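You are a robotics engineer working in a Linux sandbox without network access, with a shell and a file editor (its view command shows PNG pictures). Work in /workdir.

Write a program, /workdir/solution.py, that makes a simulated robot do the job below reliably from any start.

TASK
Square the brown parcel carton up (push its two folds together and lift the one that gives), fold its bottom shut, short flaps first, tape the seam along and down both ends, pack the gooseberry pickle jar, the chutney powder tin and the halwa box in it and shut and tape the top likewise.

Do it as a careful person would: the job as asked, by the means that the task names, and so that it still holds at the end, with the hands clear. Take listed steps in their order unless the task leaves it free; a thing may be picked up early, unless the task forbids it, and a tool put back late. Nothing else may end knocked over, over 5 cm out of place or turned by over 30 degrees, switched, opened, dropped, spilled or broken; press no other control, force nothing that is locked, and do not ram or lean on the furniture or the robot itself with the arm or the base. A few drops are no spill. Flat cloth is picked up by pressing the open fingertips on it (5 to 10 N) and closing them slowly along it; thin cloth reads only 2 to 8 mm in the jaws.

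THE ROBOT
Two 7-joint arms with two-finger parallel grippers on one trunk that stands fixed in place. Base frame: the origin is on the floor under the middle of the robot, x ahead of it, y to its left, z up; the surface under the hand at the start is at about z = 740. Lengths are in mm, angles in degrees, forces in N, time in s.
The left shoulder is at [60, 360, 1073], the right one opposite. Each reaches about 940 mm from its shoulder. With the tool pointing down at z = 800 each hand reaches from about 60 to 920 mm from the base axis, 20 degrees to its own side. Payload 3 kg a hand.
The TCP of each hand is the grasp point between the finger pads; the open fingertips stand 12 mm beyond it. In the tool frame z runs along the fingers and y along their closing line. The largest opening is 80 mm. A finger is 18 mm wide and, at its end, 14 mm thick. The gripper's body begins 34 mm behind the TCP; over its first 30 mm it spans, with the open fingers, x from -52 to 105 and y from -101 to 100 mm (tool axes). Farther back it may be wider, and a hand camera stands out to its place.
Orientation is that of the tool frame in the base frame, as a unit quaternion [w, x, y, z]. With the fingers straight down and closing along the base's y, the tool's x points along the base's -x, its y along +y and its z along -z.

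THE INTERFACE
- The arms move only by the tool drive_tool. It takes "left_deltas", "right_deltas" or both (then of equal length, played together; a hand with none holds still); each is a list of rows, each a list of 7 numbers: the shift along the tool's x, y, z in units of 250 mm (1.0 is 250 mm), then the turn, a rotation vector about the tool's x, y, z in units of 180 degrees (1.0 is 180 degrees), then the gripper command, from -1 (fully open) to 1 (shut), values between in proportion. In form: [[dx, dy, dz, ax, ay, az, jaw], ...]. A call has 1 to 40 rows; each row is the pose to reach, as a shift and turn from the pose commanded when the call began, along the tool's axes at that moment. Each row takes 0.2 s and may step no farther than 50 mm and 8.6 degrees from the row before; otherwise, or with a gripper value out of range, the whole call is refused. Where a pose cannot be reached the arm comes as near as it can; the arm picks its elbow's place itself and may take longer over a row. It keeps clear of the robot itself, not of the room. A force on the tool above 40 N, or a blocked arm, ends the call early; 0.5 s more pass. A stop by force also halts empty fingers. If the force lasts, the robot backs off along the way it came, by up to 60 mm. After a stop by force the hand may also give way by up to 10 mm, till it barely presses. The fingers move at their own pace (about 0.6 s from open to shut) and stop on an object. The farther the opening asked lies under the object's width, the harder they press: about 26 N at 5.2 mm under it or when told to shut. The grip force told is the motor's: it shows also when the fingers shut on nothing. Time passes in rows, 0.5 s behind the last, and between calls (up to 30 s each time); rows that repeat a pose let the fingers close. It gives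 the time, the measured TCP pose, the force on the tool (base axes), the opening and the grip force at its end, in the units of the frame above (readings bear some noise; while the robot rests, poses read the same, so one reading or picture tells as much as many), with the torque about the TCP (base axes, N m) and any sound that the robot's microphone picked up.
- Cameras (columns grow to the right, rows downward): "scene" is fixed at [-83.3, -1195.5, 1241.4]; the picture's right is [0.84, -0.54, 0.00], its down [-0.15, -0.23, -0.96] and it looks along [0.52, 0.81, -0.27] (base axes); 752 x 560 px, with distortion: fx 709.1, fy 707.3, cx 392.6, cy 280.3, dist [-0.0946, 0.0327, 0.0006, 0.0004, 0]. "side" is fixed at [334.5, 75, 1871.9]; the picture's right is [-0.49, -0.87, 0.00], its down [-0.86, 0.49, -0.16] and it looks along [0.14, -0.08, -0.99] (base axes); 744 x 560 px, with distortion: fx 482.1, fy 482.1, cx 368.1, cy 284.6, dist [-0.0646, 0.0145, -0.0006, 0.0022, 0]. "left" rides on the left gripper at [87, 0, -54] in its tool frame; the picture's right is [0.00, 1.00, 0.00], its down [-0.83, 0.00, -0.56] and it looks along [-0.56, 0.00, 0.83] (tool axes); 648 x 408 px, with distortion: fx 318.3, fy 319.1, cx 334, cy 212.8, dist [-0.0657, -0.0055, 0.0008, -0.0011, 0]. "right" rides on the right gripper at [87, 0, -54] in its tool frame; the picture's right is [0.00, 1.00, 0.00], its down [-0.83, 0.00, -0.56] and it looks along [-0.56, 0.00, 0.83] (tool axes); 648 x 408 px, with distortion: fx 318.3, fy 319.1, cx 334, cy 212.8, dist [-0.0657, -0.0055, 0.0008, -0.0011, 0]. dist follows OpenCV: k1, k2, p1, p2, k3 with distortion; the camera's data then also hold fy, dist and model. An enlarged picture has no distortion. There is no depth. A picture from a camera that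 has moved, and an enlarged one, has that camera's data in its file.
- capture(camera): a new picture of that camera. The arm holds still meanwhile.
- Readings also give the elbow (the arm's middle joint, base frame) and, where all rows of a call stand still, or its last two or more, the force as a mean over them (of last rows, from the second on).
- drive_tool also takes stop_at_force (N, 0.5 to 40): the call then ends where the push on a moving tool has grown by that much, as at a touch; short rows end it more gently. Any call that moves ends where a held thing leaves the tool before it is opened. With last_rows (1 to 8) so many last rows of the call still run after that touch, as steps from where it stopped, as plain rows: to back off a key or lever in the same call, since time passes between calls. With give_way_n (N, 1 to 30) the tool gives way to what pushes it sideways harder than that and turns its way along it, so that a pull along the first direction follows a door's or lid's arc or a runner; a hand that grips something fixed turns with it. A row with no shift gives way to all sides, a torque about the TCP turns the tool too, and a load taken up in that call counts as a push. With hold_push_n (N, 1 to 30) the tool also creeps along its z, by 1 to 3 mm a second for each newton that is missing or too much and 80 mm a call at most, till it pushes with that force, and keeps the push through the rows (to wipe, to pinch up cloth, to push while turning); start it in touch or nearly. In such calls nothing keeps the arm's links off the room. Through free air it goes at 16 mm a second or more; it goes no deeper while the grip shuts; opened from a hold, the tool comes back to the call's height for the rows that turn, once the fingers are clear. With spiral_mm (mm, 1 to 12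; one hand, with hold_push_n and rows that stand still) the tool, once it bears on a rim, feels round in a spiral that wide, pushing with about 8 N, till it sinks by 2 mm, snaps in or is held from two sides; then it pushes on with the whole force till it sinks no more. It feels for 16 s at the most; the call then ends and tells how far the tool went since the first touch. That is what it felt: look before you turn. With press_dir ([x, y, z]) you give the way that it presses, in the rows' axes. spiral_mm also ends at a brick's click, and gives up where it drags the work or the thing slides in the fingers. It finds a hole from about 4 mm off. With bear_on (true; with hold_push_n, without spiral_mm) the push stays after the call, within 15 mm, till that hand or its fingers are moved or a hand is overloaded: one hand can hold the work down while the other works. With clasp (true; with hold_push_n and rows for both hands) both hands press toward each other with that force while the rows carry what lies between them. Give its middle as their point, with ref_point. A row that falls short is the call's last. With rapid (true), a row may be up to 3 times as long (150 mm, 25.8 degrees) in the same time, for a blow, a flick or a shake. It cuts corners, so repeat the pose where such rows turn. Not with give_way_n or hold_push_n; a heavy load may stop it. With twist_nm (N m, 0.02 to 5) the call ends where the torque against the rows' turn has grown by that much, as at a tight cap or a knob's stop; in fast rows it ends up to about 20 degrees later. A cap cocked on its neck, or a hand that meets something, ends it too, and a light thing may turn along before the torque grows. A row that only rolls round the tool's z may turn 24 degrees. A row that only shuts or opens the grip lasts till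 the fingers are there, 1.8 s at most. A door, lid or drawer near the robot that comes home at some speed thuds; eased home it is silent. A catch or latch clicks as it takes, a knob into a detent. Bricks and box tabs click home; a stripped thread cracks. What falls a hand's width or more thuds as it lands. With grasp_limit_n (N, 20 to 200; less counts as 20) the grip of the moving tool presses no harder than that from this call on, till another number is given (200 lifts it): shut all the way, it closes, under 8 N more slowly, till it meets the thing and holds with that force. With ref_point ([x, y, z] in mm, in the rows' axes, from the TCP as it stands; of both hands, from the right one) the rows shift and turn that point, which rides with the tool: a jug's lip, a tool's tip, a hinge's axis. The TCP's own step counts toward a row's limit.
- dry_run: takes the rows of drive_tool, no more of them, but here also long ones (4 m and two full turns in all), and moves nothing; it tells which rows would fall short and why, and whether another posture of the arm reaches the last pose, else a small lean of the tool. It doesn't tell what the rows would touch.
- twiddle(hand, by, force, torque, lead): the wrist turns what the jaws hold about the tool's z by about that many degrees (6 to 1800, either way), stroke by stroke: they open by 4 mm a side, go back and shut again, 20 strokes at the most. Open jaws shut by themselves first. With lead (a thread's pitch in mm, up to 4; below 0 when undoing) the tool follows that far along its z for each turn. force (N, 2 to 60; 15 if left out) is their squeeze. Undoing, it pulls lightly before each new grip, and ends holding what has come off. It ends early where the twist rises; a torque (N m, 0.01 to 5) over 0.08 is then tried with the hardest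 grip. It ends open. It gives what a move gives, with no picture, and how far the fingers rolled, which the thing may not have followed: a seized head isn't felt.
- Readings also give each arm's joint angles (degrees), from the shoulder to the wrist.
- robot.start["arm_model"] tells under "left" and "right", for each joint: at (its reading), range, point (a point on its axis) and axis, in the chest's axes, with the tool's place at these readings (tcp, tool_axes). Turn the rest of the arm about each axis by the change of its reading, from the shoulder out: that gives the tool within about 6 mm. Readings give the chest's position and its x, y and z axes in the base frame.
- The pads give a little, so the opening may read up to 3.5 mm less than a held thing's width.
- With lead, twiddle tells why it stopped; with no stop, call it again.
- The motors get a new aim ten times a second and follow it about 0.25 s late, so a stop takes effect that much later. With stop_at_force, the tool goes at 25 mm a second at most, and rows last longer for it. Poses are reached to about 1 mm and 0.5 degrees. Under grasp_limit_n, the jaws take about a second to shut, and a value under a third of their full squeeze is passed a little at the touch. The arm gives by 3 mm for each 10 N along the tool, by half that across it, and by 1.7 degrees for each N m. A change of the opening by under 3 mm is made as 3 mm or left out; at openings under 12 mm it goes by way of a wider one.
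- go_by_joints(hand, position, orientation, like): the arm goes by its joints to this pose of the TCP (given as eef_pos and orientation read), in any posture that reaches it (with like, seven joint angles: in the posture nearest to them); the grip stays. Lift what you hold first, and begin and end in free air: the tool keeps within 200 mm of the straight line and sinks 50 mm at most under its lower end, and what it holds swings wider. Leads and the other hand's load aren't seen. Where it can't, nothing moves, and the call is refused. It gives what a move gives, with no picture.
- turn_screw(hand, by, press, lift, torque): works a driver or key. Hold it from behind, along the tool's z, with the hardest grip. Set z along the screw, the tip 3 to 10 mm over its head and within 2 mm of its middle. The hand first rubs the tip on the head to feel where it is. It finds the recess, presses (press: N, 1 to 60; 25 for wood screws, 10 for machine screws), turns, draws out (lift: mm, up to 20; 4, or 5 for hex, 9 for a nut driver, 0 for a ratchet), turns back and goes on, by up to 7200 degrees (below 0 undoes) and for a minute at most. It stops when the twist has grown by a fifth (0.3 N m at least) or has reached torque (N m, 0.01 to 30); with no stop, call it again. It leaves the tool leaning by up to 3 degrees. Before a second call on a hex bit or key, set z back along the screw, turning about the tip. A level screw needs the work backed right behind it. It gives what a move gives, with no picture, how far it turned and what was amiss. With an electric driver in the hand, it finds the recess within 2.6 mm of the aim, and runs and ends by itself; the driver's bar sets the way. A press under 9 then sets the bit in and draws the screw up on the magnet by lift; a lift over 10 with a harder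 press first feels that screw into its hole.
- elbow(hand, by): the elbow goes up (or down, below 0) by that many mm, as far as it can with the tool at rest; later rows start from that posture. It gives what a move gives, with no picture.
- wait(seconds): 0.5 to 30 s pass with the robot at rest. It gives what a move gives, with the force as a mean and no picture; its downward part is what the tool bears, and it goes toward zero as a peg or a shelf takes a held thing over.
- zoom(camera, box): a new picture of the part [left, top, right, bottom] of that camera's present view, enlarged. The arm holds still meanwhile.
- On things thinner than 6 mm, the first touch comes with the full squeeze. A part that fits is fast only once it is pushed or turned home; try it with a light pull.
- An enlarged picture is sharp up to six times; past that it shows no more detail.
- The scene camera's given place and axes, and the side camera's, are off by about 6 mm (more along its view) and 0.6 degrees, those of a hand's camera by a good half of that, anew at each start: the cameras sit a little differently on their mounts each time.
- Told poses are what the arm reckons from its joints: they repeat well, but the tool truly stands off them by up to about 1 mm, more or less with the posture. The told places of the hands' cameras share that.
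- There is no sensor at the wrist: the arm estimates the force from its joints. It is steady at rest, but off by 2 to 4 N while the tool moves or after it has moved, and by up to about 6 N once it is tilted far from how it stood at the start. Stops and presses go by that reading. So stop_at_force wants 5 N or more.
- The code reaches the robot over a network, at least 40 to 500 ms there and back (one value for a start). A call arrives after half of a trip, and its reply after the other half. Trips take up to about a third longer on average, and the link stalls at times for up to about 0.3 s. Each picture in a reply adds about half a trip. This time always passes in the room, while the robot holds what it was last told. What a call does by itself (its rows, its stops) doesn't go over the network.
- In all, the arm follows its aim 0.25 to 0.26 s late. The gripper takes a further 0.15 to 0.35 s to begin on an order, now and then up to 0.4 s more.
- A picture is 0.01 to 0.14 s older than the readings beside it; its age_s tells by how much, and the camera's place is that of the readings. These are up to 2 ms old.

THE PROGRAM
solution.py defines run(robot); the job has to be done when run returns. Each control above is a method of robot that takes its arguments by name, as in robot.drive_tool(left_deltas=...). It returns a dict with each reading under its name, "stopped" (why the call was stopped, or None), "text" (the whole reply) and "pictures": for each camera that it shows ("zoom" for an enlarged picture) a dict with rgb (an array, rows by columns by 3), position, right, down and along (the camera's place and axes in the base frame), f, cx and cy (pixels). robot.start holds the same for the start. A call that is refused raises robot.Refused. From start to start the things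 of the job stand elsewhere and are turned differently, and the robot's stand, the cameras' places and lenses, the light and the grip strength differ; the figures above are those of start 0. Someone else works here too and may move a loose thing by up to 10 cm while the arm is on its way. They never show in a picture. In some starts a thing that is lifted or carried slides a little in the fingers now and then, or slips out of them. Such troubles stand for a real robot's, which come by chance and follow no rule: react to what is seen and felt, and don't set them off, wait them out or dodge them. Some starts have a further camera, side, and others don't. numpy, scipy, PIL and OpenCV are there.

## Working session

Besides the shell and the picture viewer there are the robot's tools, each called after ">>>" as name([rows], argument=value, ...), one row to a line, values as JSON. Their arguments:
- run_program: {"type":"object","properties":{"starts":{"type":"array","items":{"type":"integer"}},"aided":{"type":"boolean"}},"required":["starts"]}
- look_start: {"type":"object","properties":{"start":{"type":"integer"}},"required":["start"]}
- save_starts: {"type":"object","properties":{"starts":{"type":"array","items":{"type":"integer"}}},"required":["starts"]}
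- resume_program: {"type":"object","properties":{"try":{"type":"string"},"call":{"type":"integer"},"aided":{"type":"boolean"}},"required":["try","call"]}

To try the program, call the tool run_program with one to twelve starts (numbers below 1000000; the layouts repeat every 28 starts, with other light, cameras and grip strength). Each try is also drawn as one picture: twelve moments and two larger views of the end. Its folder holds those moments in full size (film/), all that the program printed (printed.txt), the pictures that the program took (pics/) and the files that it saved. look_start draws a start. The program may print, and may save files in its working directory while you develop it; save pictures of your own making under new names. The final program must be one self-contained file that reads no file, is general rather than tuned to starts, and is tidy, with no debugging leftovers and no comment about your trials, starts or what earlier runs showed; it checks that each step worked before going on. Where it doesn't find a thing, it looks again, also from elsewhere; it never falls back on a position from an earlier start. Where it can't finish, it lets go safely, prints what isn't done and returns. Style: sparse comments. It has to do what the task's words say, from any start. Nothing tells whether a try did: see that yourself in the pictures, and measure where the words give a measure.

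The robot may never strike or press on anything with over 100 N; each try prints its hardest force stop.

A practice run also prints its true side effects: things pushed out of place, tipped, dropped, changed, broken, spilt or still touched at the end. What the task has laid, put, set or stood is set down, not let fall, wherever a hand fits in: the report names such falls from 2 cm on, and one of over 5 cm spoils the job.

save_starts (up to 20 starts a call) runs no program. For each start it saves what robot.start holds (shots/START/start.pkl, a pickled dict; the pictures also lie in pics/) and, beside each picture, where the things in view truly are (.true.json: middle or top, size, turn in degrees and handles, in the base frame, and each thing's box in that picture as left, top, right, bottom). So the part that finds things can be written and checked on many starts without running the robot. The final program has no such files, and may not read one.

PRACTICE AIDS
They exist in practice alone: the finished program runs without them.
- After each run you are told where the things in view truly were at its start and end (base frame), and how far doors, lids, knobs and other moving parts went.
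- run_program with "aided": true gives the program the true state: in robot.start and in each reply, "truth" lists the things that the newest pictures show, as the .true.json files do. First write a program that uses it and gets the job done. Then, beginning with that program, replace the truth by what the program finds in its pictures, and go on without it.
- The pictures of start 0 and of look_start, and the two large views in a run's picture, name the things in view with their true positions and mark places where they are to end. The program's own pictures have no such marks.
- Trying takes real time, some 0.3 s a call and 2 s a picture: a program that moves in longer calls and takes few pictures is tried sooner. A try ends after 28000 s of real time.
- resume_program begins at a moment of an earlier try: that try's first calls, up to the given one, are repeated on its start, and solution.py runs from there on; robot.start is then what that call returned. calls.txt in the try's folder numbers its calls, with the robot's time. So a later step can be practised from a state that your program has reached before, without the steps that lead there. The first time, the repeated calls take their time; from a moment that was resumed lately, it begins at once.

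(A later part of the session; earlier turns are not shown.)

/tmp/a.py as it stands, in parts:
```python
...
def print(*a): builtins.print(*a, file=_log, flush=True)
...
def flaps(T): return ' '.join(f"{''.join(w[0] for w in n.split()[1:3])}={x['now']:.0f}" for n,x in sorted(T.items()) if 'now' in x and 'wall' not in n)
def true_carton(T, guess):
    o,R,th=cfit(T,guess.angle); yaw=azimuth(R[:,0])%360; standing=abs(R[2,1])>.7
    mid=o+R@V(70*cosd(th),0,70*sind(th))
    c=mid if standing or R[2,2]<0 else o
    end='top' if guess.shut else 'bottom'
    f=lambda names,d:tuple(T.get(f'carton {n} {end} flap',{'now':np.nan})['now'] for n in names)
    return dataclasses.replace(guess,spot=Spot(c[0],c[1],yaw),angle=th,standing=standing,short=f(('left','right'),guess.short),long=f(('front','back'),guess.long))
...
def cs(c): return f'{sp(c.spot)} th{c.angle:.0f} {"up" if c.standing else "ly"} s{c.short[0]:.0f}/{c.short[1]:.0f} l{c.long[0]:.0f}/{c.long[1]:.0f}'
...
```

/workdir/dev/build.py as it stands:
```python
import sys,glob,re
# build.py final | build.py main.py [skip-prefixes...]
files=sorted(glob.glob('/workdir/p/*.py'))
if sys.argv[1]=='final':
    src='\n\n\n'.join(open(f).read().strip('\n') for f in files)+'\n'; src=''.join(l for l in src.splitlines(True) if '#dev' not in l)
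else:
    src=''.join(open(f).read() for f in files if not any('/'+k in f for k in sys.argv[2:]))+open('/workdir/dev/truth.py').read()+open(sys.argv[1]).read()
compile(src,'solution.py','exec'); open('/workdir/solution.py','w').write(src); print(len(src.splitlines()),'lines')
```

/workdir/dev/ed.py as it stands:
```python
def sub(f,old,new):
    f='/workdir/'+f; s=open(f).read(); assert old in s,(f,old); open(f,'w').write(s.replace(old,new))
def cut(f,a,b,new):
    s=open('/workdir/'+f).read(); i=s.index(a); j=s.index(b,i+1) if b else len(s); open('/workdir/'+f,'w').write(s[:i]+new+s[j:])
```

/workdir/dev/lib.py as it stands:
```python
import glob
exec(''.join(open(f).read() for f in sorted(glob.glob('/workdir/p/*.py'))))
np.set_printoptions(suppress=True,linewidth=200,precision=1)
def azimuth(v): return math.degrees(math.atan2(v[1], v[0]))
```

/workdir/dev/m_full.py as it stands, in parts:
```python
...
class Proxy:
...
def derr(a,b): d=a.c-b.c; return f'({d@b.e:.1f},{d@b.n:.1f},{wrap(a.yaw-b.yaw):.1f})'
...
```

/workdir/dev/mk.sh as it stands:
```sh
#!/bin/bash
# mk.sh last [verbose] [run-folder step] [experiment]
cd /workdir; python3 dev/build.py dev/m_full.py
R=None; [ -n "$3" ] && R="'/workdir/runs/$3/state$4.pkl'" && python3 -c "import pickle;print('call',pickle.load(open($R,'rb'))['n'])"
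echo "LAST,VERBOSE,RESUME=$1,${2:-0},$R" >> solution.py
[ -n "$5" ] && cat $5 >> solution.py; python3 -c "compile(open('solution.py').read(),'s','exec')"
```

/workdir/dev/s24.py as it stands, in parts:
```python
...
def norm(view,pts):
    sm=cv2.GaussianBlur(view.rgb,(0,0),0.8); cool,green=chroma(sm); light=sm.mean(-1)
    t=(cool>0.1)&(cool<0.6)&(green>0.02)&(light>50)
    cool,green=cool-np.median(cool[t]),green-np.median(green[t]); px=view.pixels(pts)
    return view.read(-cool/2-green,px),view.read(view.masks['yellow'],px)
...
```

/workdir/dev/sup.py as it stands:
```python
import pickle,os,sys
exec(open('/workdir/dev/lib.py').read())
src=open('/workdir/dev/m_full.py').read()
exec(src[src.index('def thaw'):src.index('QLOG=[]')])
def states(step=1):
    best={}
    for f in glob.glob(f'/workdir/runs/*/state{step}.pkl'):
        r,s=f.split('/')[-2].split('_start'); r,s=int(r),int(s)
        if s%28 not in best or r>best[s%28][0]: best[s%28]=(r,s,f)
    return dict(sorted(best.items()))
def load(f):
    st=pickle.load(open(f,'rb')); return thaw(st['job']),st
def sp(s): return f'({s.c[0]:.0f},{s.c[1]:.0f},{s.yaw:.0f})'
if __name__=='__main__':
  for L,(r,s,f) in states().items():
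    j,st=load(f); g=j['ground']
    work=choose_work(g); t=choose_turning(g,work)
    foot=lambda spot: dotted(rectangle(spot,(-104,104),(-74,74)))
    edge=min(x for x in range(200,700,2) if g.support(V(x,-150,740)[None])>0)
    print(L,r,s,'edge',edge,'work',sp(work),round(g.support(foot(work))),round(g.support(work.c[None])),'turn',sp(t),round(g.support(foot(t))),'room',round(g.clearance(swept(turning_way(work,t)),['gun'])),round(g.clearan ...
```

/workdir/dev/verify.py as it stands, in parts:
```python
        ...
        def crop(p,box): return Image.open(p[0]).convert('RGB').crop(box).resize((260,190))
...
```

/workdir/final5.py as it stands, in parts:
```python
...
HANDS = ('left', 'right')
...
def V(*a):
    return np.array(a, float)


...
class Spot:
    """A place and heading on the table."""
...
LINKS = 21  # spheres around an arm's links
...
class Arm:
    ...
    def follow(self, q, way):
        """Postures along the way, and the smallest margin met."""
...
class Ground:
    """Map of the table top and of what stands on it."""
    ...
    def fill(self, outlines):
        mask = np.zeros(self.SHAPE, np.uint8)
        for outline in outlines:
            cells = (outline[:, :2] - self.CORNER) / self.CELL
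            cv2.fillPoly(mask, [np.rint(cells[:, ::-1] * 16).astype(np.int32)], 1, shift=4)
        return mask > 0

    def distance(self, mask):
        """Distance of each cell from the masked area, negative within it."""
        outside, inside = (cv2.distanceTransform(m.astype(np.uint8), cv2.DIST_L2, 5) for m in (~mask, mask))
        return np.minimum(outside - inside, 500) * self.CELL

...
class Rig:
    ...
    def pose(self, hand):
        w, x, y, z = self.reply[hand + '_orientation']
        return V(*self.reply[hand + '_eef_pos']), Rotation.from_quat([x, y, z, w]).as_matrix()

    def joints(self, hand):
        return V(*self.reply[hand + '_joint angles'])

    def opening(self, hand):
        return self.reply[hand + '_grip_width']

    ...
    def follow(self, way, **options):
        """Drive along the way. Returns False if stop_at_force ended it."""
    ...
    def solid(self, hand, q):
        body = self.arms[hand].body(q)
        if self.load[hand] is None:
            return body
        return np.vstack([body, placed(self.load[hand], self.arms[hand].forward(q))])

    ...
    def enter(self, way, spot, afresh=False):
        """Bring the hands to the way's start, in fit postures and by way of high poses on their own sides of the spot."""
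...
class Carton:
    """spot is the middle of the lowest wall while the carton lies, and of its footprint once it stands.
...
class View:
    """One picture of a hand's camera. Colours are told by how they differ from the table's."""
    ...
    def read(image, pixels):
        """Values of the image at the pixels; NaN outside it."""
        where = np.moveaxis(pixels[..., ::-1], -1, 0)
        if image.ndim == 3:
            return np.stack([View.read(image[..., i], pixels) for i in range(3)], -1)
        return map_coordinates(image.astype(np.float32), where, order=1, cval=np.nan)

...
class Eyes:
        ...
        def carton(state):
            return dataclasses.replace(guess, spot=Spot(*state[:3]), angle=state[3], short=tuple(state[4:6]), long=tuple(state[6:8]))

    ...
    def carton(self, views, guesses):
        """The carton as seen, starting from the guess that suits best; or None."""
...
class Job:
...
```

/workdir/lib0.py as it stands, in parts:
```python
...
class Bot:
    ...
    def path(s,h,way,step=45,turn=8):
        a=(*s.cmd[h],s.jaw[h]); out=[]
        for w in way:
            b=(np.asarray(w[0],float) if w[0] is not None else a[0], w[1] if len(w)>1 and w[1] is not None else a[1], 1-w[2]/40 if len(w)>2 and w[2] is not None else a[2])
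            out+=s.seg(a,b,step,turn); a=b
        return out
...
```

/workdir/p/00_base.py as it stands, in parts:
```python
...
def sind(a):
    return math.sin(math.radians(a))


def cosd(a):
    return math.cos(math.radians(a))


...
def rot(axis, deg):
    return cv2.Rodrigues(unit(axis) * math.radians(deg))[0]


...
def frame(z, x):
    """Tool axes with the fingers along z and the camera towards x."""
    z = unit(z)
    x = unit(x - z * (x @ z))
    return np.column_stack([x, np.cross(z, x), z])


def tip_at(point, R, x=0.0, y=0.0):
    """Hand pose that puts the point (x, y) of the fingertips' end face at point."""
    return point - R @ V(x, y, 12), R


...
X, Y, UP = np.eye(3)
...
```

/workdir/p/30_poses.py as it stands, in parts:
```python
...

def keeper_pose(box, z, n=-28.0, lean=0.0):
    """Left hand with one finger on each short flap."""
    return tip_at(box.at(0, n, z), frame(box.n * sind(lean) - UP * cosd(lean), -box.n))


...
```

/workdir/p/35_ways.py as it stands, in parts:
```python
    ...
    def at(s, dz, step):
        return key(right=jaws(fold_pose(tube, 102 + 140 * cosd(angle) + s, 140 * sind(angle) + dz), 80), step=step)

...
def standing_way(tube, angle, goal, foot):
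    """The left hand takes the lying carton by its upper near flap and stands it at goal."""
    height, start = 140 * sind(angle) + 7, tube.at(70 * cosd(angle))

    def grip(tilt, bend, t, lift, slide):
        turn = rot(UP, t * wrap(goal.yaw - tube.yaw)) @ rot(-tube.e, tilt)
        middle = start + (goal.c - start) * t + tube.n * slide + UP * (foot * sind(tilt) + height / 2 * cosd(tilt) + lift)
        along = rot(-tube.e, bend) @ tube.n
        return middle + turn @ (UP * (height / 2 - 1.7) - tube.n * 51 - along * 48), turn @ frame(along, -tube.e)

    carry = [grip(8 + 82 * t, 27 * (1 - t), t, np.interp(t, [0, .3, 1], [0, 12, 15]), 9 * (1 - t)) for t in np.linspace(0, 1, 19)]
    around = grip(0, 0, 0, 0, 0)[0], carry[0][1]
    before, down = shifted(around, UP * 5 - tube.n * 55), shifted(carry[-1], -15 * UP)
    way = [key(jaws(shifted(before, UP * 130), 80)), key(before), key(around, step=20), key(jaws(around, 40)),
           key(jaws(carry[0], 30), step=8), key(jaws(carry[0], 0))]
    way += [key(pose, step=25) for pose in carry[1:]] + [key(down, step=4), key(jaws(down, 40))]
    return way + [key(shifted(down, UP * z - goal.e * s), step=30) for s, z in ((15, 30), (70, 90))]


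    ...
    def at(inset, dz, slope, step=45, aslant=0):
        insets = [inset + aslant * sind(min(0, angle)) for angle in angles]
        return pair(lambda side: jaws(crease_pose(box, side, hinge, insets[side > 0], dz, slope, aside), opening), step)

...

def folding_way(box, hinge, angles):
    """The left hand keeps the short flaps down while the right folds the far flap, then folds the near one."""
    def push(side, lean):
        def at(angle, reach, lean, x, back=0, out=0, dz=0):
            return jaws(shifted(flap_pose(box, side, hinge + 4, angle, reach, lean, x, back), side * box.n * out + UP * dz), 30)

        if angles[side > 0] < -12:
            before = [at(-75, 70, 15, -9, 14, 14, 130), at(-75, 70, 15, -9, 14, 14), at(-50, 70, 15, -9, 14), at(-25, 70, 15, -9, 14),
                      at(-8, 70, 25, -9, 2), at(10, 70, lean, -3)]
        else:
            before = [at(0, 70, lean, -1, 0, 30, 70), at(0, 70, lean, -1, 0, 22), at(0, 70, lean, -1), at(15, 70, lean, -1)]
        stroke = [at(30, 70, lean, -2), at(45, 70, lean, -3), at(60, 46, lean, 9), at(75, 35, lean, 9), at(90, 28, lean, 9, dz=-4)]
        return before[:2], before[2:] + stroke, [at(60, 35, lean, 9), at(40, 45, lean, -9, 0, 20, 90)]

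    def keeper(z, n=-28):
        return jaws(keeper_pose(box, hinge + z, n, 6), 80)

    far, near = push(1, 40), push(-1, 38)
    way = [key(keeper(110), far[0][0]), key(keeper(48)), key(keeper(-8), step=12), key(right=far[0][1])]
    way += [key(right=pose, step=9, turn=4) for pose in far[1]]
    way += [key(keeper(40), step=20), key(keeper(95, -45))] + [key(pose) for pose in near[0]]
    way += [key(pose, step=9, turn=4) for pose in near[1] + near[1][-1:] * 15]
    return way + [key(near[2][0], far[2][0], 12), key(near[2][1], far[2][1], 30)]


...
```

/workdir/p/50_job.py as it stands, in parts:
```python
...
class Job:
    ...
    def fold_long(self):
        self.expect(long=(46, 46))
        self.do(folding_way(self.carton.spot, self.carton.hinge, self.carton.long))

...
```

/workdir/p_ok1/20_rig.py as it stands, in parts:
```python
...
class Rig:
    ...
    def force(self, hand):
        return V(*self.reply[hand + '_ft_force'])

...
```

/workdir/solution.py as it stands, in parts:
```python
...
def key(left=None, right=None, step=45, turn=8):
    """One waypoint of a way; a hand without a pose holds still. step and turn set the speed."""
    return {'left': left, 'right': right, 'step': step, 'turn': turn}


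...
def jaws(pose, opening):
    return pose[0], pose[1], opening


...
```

View /workdir/view/va.png

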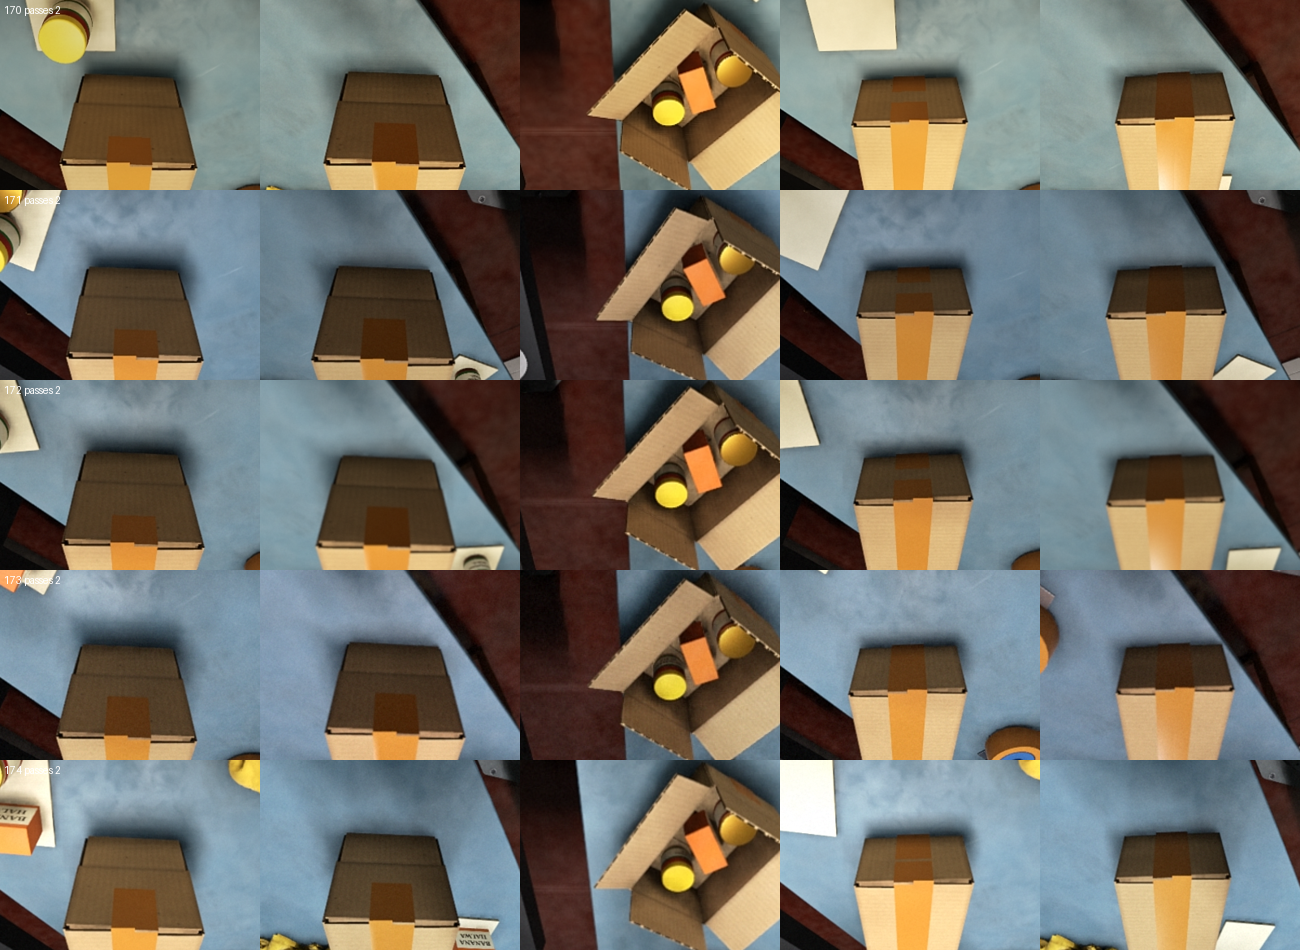

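View /workdir/view/vb.png

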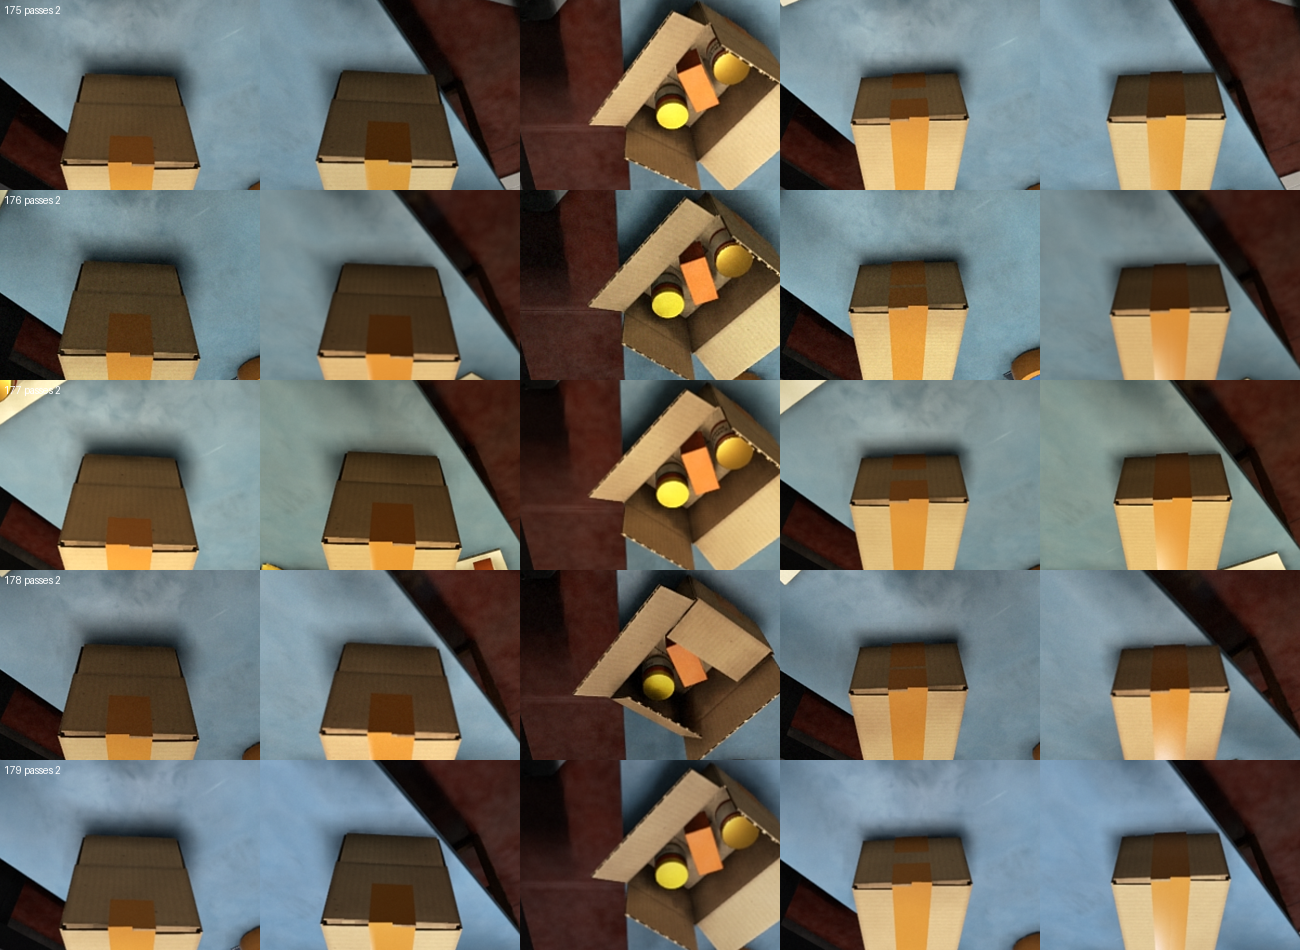

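```bash
cd /workdir && awk 'NR>=235 && NR<=290' runs/147_start178/calls.txt | tr '\n' ';'; echo; ls runs/147_start178/pics | grep png | tail -22 | tr '\n' ' '; ls runs/147_start178/film; python3 - <<'EOF'
from PIL import Image
import glob
fs=sorted(glob.glob('/workdir/runs/147_start178/pics/*.png'))
import json,numpy as np
sel=[f for f in fs if 'left' in f or 'right' in f]
perch=[f for f in sel if json.load(open(f[:-4]+'.json'))['position'][2]>1255]
last=perch[-12:-4]
print([f.split('/')[-1] for f in last])
S=Image.new('RGB',(1280,480))
for i,f in enumerate(last): S.paste(Image.open(f).convert('RGB').crop((164,60,484,300)),(320*(i//2),240*(i%2)))
S.save('/workdir/view/s178.png')
EOF
```

```text
235 565.1 s drive_tool;236 568.9 s drive_tool;237 573.2 s drive_tool;238 573.5 s dry_run;239 578.2 s drive_tool;240 579.5 s wait;241 579.7 s capture;242 580.1 s capture;243 581.0 s dry_run;244 588.4 s drive_tool;245 591.5 s drive_tool;246 594.0 s drive_tool;247 596.5 s drive_tool;248 596.8 s dry_run;249 603.5 s drive_tool;250 604.8 s wait;251 605.0 s capture;252 605.4 s capture;253 606.4 s dry_run;254 610.6 s drive_tool;255 617.8 s drive_tool;256 620.9 s drive_tool;257 622.6 s drive_tool;258 626.1 s drive_tool;259 626.4 s dry_run;260 629.1 s drive_tool;261 630.4 s wait;262 630.6 s capture;263 631.0 s capture;264 633.6 s dry_run;265 637.5 s drive_tool;266 646.4 s drive_tool;267 655.2 s drive_tool;268 657.5 s drive_tool;269 657.8 s dry_run;270 660.9 s drive_tool;271 662.1 s wait;272 662.4 s capture;273 662.8 s capture;274 664.6 s dry_run;275 672.5 s drive_tool;276 678.4 s drive_tool;277 678.7 s dry_run;278 685.4 s drive_tool;279 686.6 s wait;280 686.9 s capture;281 687.3 s capture;282 688.2 s dry_run;283 691.7 s drive_tool;284 693.0 s wait;285 693.2 s capture;286 694.9 s drive_tool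;287 697.9 s drive_tool;288 701.9 s drive_tool;289 706.1 s drive_tool;290 710.3 s go_by_joints;
260_right.png 264_left.png 267_left.png 281_left.png 282_right.png 292_left.png 293_right.png 304_left.png 305_right.png 315_left.png 316_right.png 323_left.png 324_right.png 329_right.png 339_left.png 371_left.png 372_right.png 376_left.png 377_right.png 382_right.png 386_left.png 387_right.png 00_0s.png
01_27s.png
02_56s.png
03_99s.png
04_130s.png
05_183s.png
06_241s.png
07_313s.png
08_400s.png
09_552s.png
10_692s.png
11_817s.png
['292_left.png', '293_right.png', '304_left.png', '305_right.png', '315_left.png', '316_right.png', '323_left.png', '324_right.png']
```

View /workdir/view/s178.png

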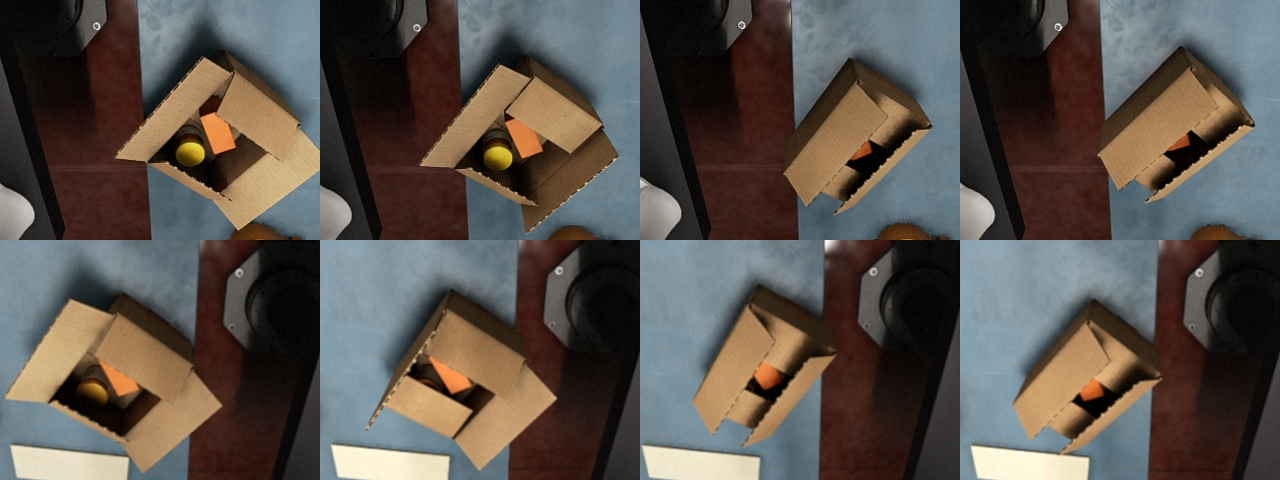

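```bash
cd /workdir && cat > dev/x_178.py <<'EOF'
import warnings; warnings.simplefilter('ignore')
def run(robot):
    px=Proxy(robot,255); job=Job(px); rig=job.rig
    for c in ('scene','side','left','right'):
        try: px.capture(camera=c)
        except Exception as e: print(e)
    t=true_carton(px.fresh,Carton(Spot(520,-110,227),standing=True,shut=True)); b=t.spot
    print(cs(t),flaps(px.fresh))
    for h in HANDS:
        p,R=rig.pose(h); d=p+R@V(0,0,12)-b.c
        print(f'{h} tip({d@b.e:.1f},{d@b.n:.1f},{d[2]-99:.1f}) lean{math.degrees(math.acos(-R[2,2])):.0f} F{rig.force(h)}',rig.joints(h), 'cam',p+R@V(87,0,-54))
    a,c=(rig.solid(h,rig.joints(h)) for h in HANDS)
    D=np.linalg.norm(a[:,None,:3]-c[None,:,:3],axis=2)-a[:,None,3]-c[None,:,3]; i,j=np.unravel_index(D.argmin(),D.shape); print('gap',D.min(),i,j,'of',len(a),'links',LINKS)
    print('lowest right',(c[:,2]-c[:,3]).min()-740,np.argmin(c[:,2]-c[:,3]))
    for k in ('blue tape gun','carton leaflet'): print(k,px.fresh.get(k,{}).get('centre'),px.fresh.get(k,{}).get('size'))
EOF
dev/mk.sh 5 1 "" "" dev/x_178.py
```

```text
2166 lines
```

>>> resume_program(try="147_start178", call=255, aided=true)

```text
start 178: the program ran to its end; ended at 619 s after 4 calls; force stops 1, the hardest at 47 N; side effects: parcel left top is still touched; parcel front top is still touched; parcel right top is still touched; picture: runs/148_start178/film.png
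truly, at the start (base frame, mm): brown parcel carton middle [585.0, -77.0, 742.0], turned -38.0 degrees; gooseberry pickle jar middle [590.0, 184.0, 782.0], turned -98.0 degrees; brown parcel carton inside top [557.0, -113.0, 813.0], turned -38.0 degrees; chutney powder tin middle [679.0, 172.0, 783.0], turned -98.0 degrees; halwa box middle [768.0, 160.0, 778.0], turned -98.0 degrees; brown parcel carton left bottom flap middle [510.0, -124.0, 748.0], turned to 0.0 degrees (shut 90.0, open 0.0); brown parcel carton front bottom flap middle [532.0, -145.0, 742.0], turned to 0.0 degrees (shut 90.0, open 0.0); brown parcel carton back bottom flap middle [642.0, -232.0, 751.0], turned to 0.0 degrees (shut 90.0, open 0.0); brown parcel carton left wall middle [561.0, -59.0, 748.0], turned to 2.0 degrees (shut 90.0, open 0.0); brown parcel carton back wall middle [695.0, -164.0, 751.0], turned to 178.0 degrees (shut 90.0, open 0.0); food board middle [679.0, 172.0, 744.0], turned -98.0 degrees; brown parcel carton left top flap middle [612.0, 6.0, 748.0], turned to 0.0 degrees (shut 90.0, open 0.0); brown parcel carton front top flap middle [638.0, -9.0, 742.0], turned to 0.0 degrees (shut 90.0, open 0.0); brown parcel carton back top flap middle [748.0, -96.0, 751.0], turned to 0.0 degrees (shut 90.0, open 0.0); blue tape gun middle [617.0, -482.0, 769.0], turned 24.0 degrees
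truly, at the end (base frame, mm): brown parcel carton middle [574.0, -174.0, 792.0], turned -129.0 degrees; gooseberry pickle jar middle [472.0, -171.0, 781.0], turned -106.0 degrees; halwa box middle [518.0, -132.0, 777.0], turned -67.0 degrees; brown parcel carton front top flap middle [566.0, -168.0, 877.0], turned to 17.5 degrees (shut 90.0, open 0.0); brown parcel carton left top flap middle [560.0, -81.0, 831.0], turned to 102.8 degrees (shut 90.0, open 0.0); brown parcel carton back wall middle [458.0, -89.0, 792.0], turned to 92.8 degrees (shut 90.0, open 0.0); brown parcel carton back top flap middle [436.0, -71.0, 864.0], turned to -53.6 degrees (shut 90.0, open 0.0); brown parcel carton right top flap middle [472.0, -184.0, 850.0], turned to 71.7 degrees (shut 90.0, open 0.0); brown parcel carton left wall middle [580.0, -52.0, 792.0], turned to 87.2 degrees (shut 90.0, open 0.0); brown parcel carton back bottom flap middle [486.0, -112.0, 742.0], turned to 90.0 degrees (shut 90.0, open 0.0); brown parcel carton left bottom flap middle [559.0, -81.0, 745.0], turned to 89.7 degrees (shut 90.0, open 0.0); brown parcel carton front bottom flap middle [546.0, -152.0, 742.0], turned to 90.0 degrees (shut 90.0, open 0.0); brown parcel carton right bottom flap middle [473.0, -182.0, 745.0], turned to 89.7 degrees (shut 90.0, open 0.0); brown parcel carton right wall middle [452.0, -211.0, 792.0], turned to 87.1 degrees (shut 90.0, open 0.0); food board middle [679.0, 172.0, 744.0], turned -98.0 degrees; blue tape gun middle [618.0, -486.0, 769.0], turned 23.0 degrees
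truly, parts that move: brown parcel carton left bottom flap turns from 90 (shut) to 0 (open) degrees: 0 at the start, 0 to 105.4 on the way, 89.7 at the end; brown parcel carton front bottom flap turns from 90 (shut) to 0 (open) degrees: 0 at the start, -1.9 to 90.1 on the way, 90 at the end; brown parcel carton back bottom flap turns from 90 (shut) to 0 (open) degrees: 0 at the start, -4.6 to 90.1 on the way, 90 at the end; brown parcel carton left wall turns from 90 (shut) to 0 (open) degrees: 2 at the start, 2 to 94.9 on the way, 87.2 at the end; brown parcel carton back wall turns from 90 (shut) to 0 (open) degrees: 178 at the start, 85.1 to 178 on the way, 92.8 at the end; brown parcel carton left top flap turns from 90 (shut) to 0 (open) degrees: 0 at the start, -0.5 to 102.9 on the way, 102.8 at the end; brown parcel carton front top flap turns from 90 (shut) to 0 (open) degrees: 0 at the start, -74.9 to 17.5 on the way, 17.5 at the end; brown parcel carton back top flap turns from 90 (shut) to 0 (open) degrees: 0 at the start, -73.4 to 4.7 on the way, -53.6 at the end
```

```bash
cd /workdir && cat runs/148_start178/log.txt runs/148_start178/printed.txt 2>/dev/null | cut -c1-260; python3 - <<'EOF'
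from PIL import Image
import glob
fs=sorted(glob.glob('/workdir/runs/148_start178/pics/*.png'))[-4:]
print(fs)
S=Image.new('RGB',(1296,816))
for i,f in enumerate(fs): S.paste(Image.open(f).convert('RGB').resize((648,408)) if 'left' in f or 'right' in f else Image.open(f).convert('RGB').crop((52,76,700,484)),(648*(i%2),408*(i//2)))
S.save('/workdir/view/s178b.png')
EOF
```

```text
(516.3,-131.7,231.0) th87 up s103/72 l18/-54 bb=90 bt=-54 fb=90 ft=18 lb=90 lt=103 rb=90 rt=72
left tip(-23.2,-27.1,-2.4) lean6 F[-2.6 -0.3  5.1] [ 35.3  31.4  10.3 111.9  -9.8  31.4  11.7] cam [438.8 -35.8 893. ]
right tip(-16.9,53.5,71.0) lean39 F[ 4.5 -1.7  5.5] [ -23.9   32.    40.2  107.9   12.2   70.5 -130.5] cam [ 652.2 -222.3  906.3]
gap 32.13007054988486 44 24 of 52 links 21
lowest right 67.90600000000018 2
blue tape gun [618.0, -486.0, 769.0] [307.0, 125.0, 58.0]
carton leaflet None None
['/workdir/runs/148_start178/pics/298_scene.png', '/workdir/runs/148_start178/pics/299_side.png', '/workdir/runs/148_start178/pics/300_left.png', '/workdir/runs/148_start178/pics/301_right.png']
```

View /workdir/view/s178b.png

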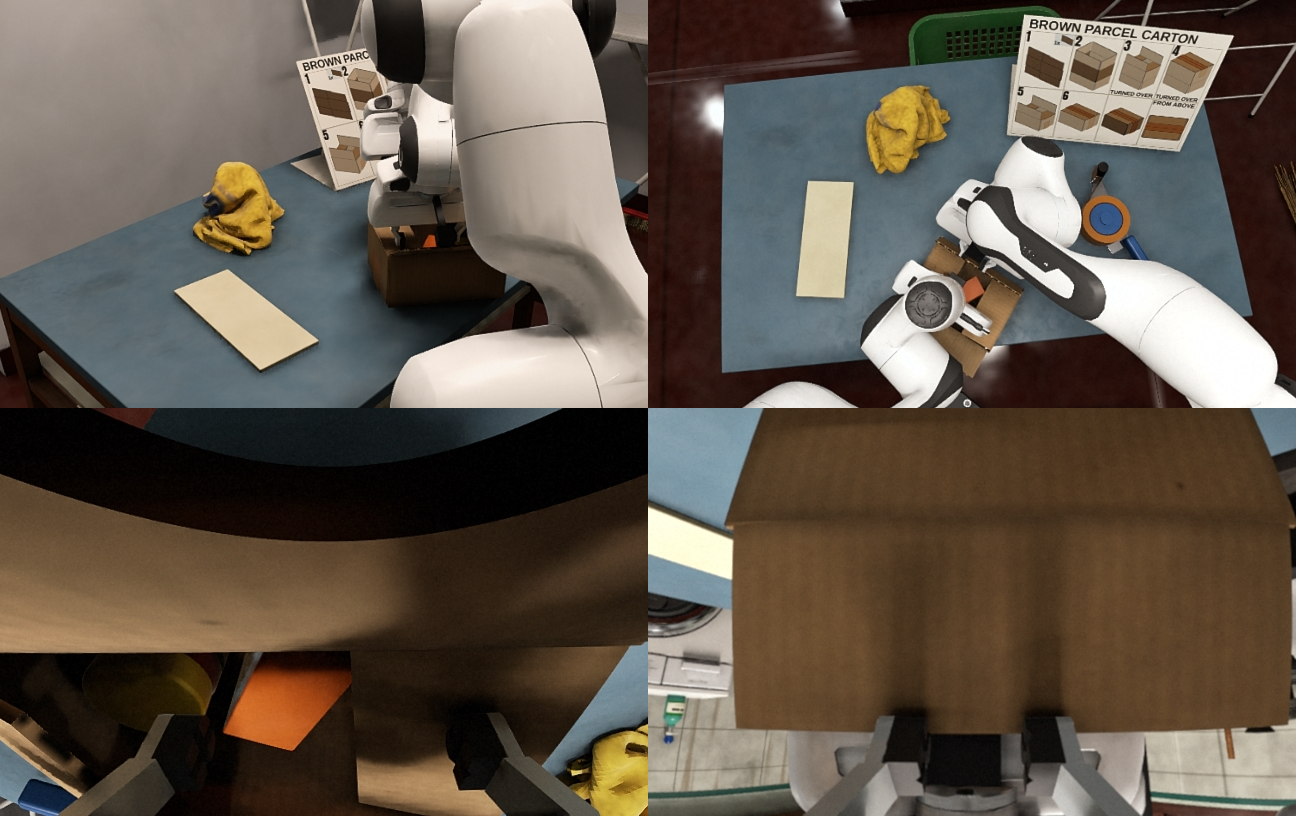

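```bash
cd /workdir && python3 - <<'EOF'
import glob,re,numpy as np
for step,keys in ((4,('lb','rb')),(14,('lt','rt'))):
    T,E,S=[],[],[]
    for f in glob.glob('/workdir/runs/1[0-4]*_start*/log.txt'):
        t=open(f).read(); m=re.search(rf'== {step} .*?\n(.*?)== ',t,re.S)
        if not m: continue
        L=[l for l in m.group(1).split('\n') if ' fit ' in l and 'true' in l]
        if not L: continue
        l=L[-1]; tr=[re.search(k+r'=(-?\d+)',l) for k in keys]
        if not all(tr): continue
        T.append([int(x.group(1)) for x in tr]); E.append([int(x) for x in re.search(r' s(-?\d+)/(-?\d+)',l).groups()]); S.append([float(x) for x in re.search(r'err\((.*?)\)',l).group(1).split(',')])
    T,E,S=map(np.array,(T,E,S)); print(step,len(T),'true',np.sort(T.min(1))[:12],np.median(T),'est',np.sort(E.min(1))[:12],'est err sd',(E-T).std(0).round(1),'max',abs(E-T).max(0),'s err',abs(S).max(0))
EOF
python3 - <<'EOF'
exec(open('/workdir/dev/sup.py').read().split("if __name__")[0])
import json
from PIL import Image
D='/workdir/runs/147_start178/pics/'
def pic(n,h):
    j=json.load(open(f'{D}{n:03d}_{h}.json')); j['rgb']=np.array(Image.open(f'{D}{n:03d}_{h}.png').convert('RGB')); return j
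eyes=Eyes(None,Ground()); tint={h:View(h,pic(n,h),np.zeros(6)).tint for n,h in ((3,'left'),(4,'right'))}
for n,sh in ((281,(0,0)),(292,(55,55)),(304,(55,55))):
    vs=[View(h,pic(n+i,h),np.zeros(6),tint[h]) for i,h in enumerate(HANDS)]
    c=eyes.carton(vs,[Carton(Spot(525,-115,227),90,True,True,sh,(-58,-58) if n<300 else (0,-58))]); print(n,c.spot.c.round(1),round(c.spot.yaw,1),np.round(c.short),np.round(c.long))
EOF
```

```text
4 42 true [51 51 52 52 52 52 52 52 52 52 52 52] 54.0 est [55 55 55 55 55 55 55 55 55 55 55 55] est err sd [2.7 2.2] max [8 7] s err [2.4 2.7 0.9]
14 41 true [43 45 47 47 48 49 49 49 49 50 50 50] 55.5 est [28 35 55 55 55 55 55 55 55 55 55 55] est err sd [ 4.9 10.4] max [13 53] s err [2.3 3.8 0.5]
281 [ 532.3 -120.3  740. ] 229.9 [-1. -1.] [-59. -58.]
292 [ 531.8 -121.2  740. ] 230.1 [55. 55.] [-52. -58.]
304 [ 512.4 -126.1  740. ] 233.0 [55. 56.] [-60.   1.]
```

```bash
cd /workdir && python3 - <<'EOF'
import glob,re,pickle,os,numpy as np
out=[]
for f in glob.glob('/workdir/runs/1[0-4]*_start*/log.txt'):
    d=os.path.dirname(f); t=open(f).read(); m=re.search(r'== 14 .*?\n(.*?)== ',t,re.S)
    if not m or not os.path.exists(d+'/qlog.pkl'): continue
    L=[l for l in m.group(1).split('\n') if ' fit ' in l and 'true' in l]
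    if not L: continue
    tr=[re.search(k+r'=(-?\d+)',L[-1]) for k in ('lt','rt')]
    if not all(tr): continue
    Q=pickle.load(open(d+'/qlog.pkl','rb'))
    P=[(k['stop_at_force'],round(r['left_eef_pos'][2]-839),round(r['right_eef_pos'][2]-839),bool(r['stopped'])) for n,k,r in Q if n=='drive_tool' and k.get('stop_at_force',0)>=16 and 'left_deltas' in k and 'right_deltas' in k and r['left_eef_pos'][2]<885]
    out.append((min(int(x.group(1)) for x in tr),[int(x.group(1)) for x in tr],d.split('_start')[1],P))
for o in sorted(out)[:14]+sorted(out)[-8:]: print(*o[1:])
EOF
```

```text
[44, 43] 119 [(16, 20, 18, True)]
[48, 45] 114 [(16, 22, 18, True), (18, 17, 18, True)]
[47, 50] 2105 [(16, 18, 17, True)]
[48, 47] 2058 [(16, 18, 18, True)]
[50, 48] 2100 [(16, 16, 17, True)]
[49, 49] 147 [(16, 16, 17, True)]
[49, 49] 2070 [(16, 17, 18, True)]
[49, 51] 116 [(16, 17, 17, True)]
[49, 51] 2044 [(16, 18, 17, True)]
[50, 50] 148 [(16, 15, 18, True)]
[50, 50] 2035 [(16, 18, 17, True)]
[51, 50] 120 [(16, 16, 17, True)]
[51, 54] 2027 [(16, 10, 8, False)]
[52, 52] 118 [(16, 9, 9, False)]
[88, 88] 77 [(16, 9, 8, False)]
[88, 88] 80 [(16, 19, 17, True), (18, 18, 18, True), (20, 15, 17, True)]
[88, 88] 92 [(16, 18, 18, True)]
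[88, 88] 93 [(16, 17, 18, True)]
[88, 88] 94 [(16, 16, 18, True)]
[88, 88] 95 [(16, 14, 16, True)]
[88, 88] 98 [(16, 10, 8, False)]
[88, 88] 99 [(16, 9, 8, False)]
```

```bash
cd /workdir && cp -r p p_bak10 && python3 - <<'EOF'
exec(open('dev/ed.py').read())
sub('p/30_poses.py','''def keeper_pose(box, z, n=-28.0, lean=0.0):
    """Left hand with one finger on each short flap."""
    return tip_at(box.at(0, n, z), frame(box.n * sind(lean) - UP * cosd(lean), -box.n))
''','''def keeper_pose(box, s, n, z, roll):
    """Left hand with one finger on each short flap; roll lowers the finger towards e."""
    return tip_at(box.at(s, n, z), rot(box.n, -roll) @ frame(box.n * sind(6) - UP * cosd(6), -box.n))
''')
sub('p/35_ways.py','''    def keeper(z, n=-28):
        return jaws(keeper_pose(box, hinge + z, n, 6), 80)

    far, near = push(1, 40), push(-1, 38)
    way = [key(keeper(110), far[0][0]), key(keeper(48)), key(keeper(-8), step=12), key(right=far[0][1])]
''','''    def keeper(z, n=-28, s=0, roll=0):
        return jaws(keeper_pose(box, s, n, hinge + z, roll), 80)

    far, near = push(1, 40), push(-1, 38)
    # The fingers barely span short flaps that have sprung far back, so they catch one after the other.
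    way = [key(keeper(110), far[0][0])] + [key(keeper(z, s=s, roll=roll), step=step, turn=5) for z, s, roll, step in (
        (70, 9, 14, 45), (48, 9, 14, 9), (48, -4, 14, 7), (35, -5, 0, 7), (25, 0, 0, 7), (-8, 0, 0, 12))]
    way += [key(right=far[0][1])]
''')
EOF
grep -n "keeper_pose" p/*.py; grep -n "class Spot" -A22 p/00_base.py | grep -n "self.n\|self.e"; python3 dev/build.py final >/dev/null; python3 - <<'EOF'
exec(open('/workdir/solution.py').read())
b=Spot(520,-110,228)
for a in ((9,-28,48,14),(-4,-28,48,14),(-5,-28,35,0)):
    p,R=keeper_pose(b,*a); print([(round(float((p+R@V(0,y,12)-b.c)@b.e),1),round(float((p+R@V(0,y,12)-b.c)[2]),1)) for y in (-54,-40,40,54)])
EOF
```

```text
p/30_poses.py:26:def keeper_pose(box, s, n, z, roll):
p/35_ways.py:114:        return jaws(keeper_pose(box, s, n, hinge + z, roll), 80)
6:97-        self.e, self.n = heading(yaw), heading(yaw + 90)
9:100-        return self.c + self.e * s + self.n * n + UP * z
[(61.4, 61.1), (47.8, 57.7), (-29.8, 38.3), (-43.4, 34.9)]
[(48.4, 61.1), (34.8, 57.7), (-42.8, 38.3), (-56.4, 34.9)]
[(49.0, 35.0), (35.0, 35.0), (-45.0, 35.0), (-59.0, 35.0)]
```

```bash
cd /workdir && python3 - <<'EOF'
exec(open('dev/ed.py').read())
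sub('p/30_poses.py','rot(box.n, -roll) @ frame(box.n * sind(6)','rot(box.n, roll) @ frame(box.n * sind(6)')
cut('p/35_ways.py',"    # The fingers barely span","    way += [key(pose","XX") if 0 else None
sub('p/35_ways.py','''    # The fingers barely span short flaps that have sprung far back, so they catch one after the other.
    way = [key(keeper(110), far[0][0])] + [key(keeper(z, s=s, roll=roll), step=step, turn=5) for z, s, roll, step in (
        (70, 9, 14, 45), (48, 9, 14, 9), (48, -4, 14, 7), (35, -5, 0, 7), (25, 0, 0, 7), (-8, 0, 0, 12))]
    way += [key(right=far[0][1])]
''','''    # The top's short flaps may spring back farther than the fingers span, so they are caught one after the other.
    landing = [(70, 8, 14, 45), (48, 8, 14, 9), (48, -5, 14, 7), (35, -6, 0, 7), (25, 0, 0, 7)] if shut else [(48, 0, 0, 45)]
    way = [key(keeper(110), far[0][0])] + [key(keeper(z, s=s, roll=roll), step=step, turn=5) for z, s, roll, step in landing]
    way += [key(keeper(-8), step=12), key(right=far[0][1])]
''')
sub('p/35_ways.py','def folding_way(box, hinge, angles):','def folding_way(box, hinge, shut, angles):')
sub('p/50_job.py','folding_way(self.carton.spot, self.carton.hinge, self.carton.long)','folding_way(self.carton.spot, self.carton.hinge, self.carton.shut, self.carton.long)')
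EOF
grep -n "folding_way" p/*.py | cut -c1-150
cat > dev/x_178.py <<'EOF'
import warnings; warnings.simplefilter('ignore')
def run(robot):
    px=Proxy(robot,252); job=Job(px); rig=job.rig
    job.carton=Carton(Spot(531.8,-121.2,230.1),92,True,True,(55,55),(-52,-58)); b=job.carton.spot
    job.ground.table=job.ground.distance(job.ground.fill([np.array([(430,-700),(1000,-700),(1000,450),(430,450)],float)]))
    for h in HANDS: rig.aim[h]=jaws(rig.pose(h),rig.opening(h))
    def show(tag):
        px.fresh={}; px.capture(camera='side'); px.capture(camera='left'); t=true_carton(px.fresh,job.carton)
        print(tag,derr(t.spot,b),np.round(t.short),np.round(t.long),'FL',rig.force('left'))
    show('start')
    way=folding_way(b,99,True,job.carton.long)
    rig.enter(way,b)
    for i in range(1,7): rig.follow(way[i:i+1]); show(i)
    rig.follow(way[7:]); show('end')
EOF
dev/mk.sh 5 0 "" "" dev/x_178.py
```

```text
p/35_ways.py:99:def folding_way(box, hinge, shut, angles):
p/45_layout.py:35:    late = np.vstack([swept(sum(creasing_way(ORIGIN, True), [])), swept(folding_way(ORIGIN, 99, (-58, -58))),
p/50_job.py:180:        self.do(folding_way(self.carton.spot, self.carton.hinge, self.carton.shut, self.carton.long))
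2169 lines
```

>>> resume_program(try="147_start178", call=252, aided=true)

```text
start 178: the program ran to its end; ended at 644 s after 27 calls; force stops 0; side effects: none; picture: runs/149_start178/film.png
truly, at the start (base frame, mm): brown parcel carton middle [585.0, -77.0, 742.0], turned -38.0 degrees; gooseberry pickle jar middle [590.0, 184.0, 782.0], turned -98.0 degrees; brown parcel carton inside top [557.0, -113.0, 813.0], turned -38.0 degrees; chutney powder tin middle [679.0, 172.0, 783.0], turned -98.0 degrees; halwa box middle [768.0, 160.0, 778.0], turned -98.0 degrees; brown parcel carton left bottom flap middle [510.0, -124.0, 748.0], turned to 0.0 degrees (shut 90.0, open 0.0); brown parcel carton front bottom flap middle [532.0, -145.0, 742.0], turned to 0.0 degrees (shut 90.0, open 0.0); brown parcel carton back bottom flap middle [642.0, -232.0, 751.0], turned to 0.0 degrees (shut 90.0, open 0.0); brown parcel carton left wall middle [561.0, -59.0, 748.0], turned to 2.0 degrees (shut 90.0, open 0.0); brown parcel carton back wall middle [695.0, -164.0, 751.0], turned to 178.0 degrees (shut 90.0, open 0.0); food board middle [679.0, 172.0, 744.0], turned -98.0 degrees; brown parcel carton left top flap middle [612.0, 6.0, 748.0], turned to 0.0 degrees (shut 90.0, open 0.0); brown parcel carton front top flap middle [638.0, -9.0, 742.0], turned to 0.0 degrees (shut 90.0, open 0.0); brown parcel carton back top flap middle [748.0, -96.0, 751.0], turned to 0.0 degrees (shut 90.0, open 0.0); blue tape gun middle [617.0, -482.0, 769.0], turned 24.0 degrees
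truly, at the end (base frame, mm): brown parcel carton middle [588.0, -163.0, 792.0], turned -130.0 degrees; halwa box middle [533.0, -120.0, 777.0], turned -69.0 degrees; brown parcel carton back top flap middle [492.0, -91.0, 870.0], turned to 40.5 degrees (shut 90.0, open 0.0); brown parcel carton front top flap middle [569.0, -147.0, 869.0], turned to 44.1 degrees (shut 90.0, open 0.0); brown parcel carton right top flap middle [487.0, -169.0, 840.0], turned to 88.4 degrees (shut 90.0, open 0.0); brown parcel carton left top flap middle [575.0, -70.0, 840.0], turned to 88.5 degrees (shut 90.0, open 0.0); brown parcel carton back wall middle [474.0, -76.0, 792.0], turned to 92.8 degrees (shut 90.0, open 0.0); brown parcel carton left wall middle [596.0, -42.0, 792.0], turned to 87.2 degrees (shut 90.0, open 0.0); brown parcel carton right wall middle [465.0, -198.0, 792.0], turned to 87.2 degrees (shut 90.0, open 0.0); brown parcel carton back bottom flap middle [501.0, -99.0, 742.0], turned to 90.0 degrees (shut 90.0, open 0.0); brown parcel carton front bottom flap middle [561.0, -140.0, 742.0], turned to 90.0 degrees (shut 90.0, open 0.0); brown parcel carton left bottom flap middle [575.0, -70.0, 745.0], turned to 89.7 degrees (shut 90.0, open 0.0); blue tape gun middle [618.0, -486.0, 769.0], turned 23.0 degrees; food board middle [679.0, 172.0, 744.0], turned -98.0 degrees; yellow school t-shirt middle [929.0, -30.0, 775.0], its own corners (two of the hem, then the upper outer ends) [[848.0, -25.0, 742.0], [924.0, -7.0, 741.0], [945.0, -128.0, 741.0], [868.0, 43.0, 743.0]], the middle of its top edge [1021.0, -83.0, 742.0], 17% lying open
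truly, parts that move: brown parcel carton left bottom flap turns from 90 (shut) to 0 (open) degrees: 0 at the start, 0 to 105.4 on the way, 89.7 at the end; brown parcel carton front bottom flap turns from 90 (shut) to 0 (open) degrees: 0 at the start, -1.9 to 90.1 on the way, 90 at the end; brown parcel carton back bottom flap turns from 90 (shut) to 0 (open) degrees: 0 at the start, -4.6 to 90.1 on the way, 90 at the end; brown parcel carton left wall turns from 90 (shut) to 0 (open) degrees: 2 at the start, 2 to 94.9 on the way, 87.2 at the end; brown parcel carton back wall turns from 90 (shut) to 0 (open) degrees: 178 at the start, 85.1 to 178 on the way, 92.8 at the end; brown parcel carton left top flap turns from 90 (shut) to 0 (open) degrees: 0 at the start, -0.5 to 98.7 on the way, 88.5 at the end; brown parcel carton front top flap turns from 90 (shut) to 0 (open) degrees: 0 at the start, -74.9 to 90.1 on the way, 44.1 at the end; brown parcel carton back top flap turns from 90 (shut) to 0 (open) degrees: 0 at the start, -73.4 to 90.1 on the way, 40.5 at the end
```

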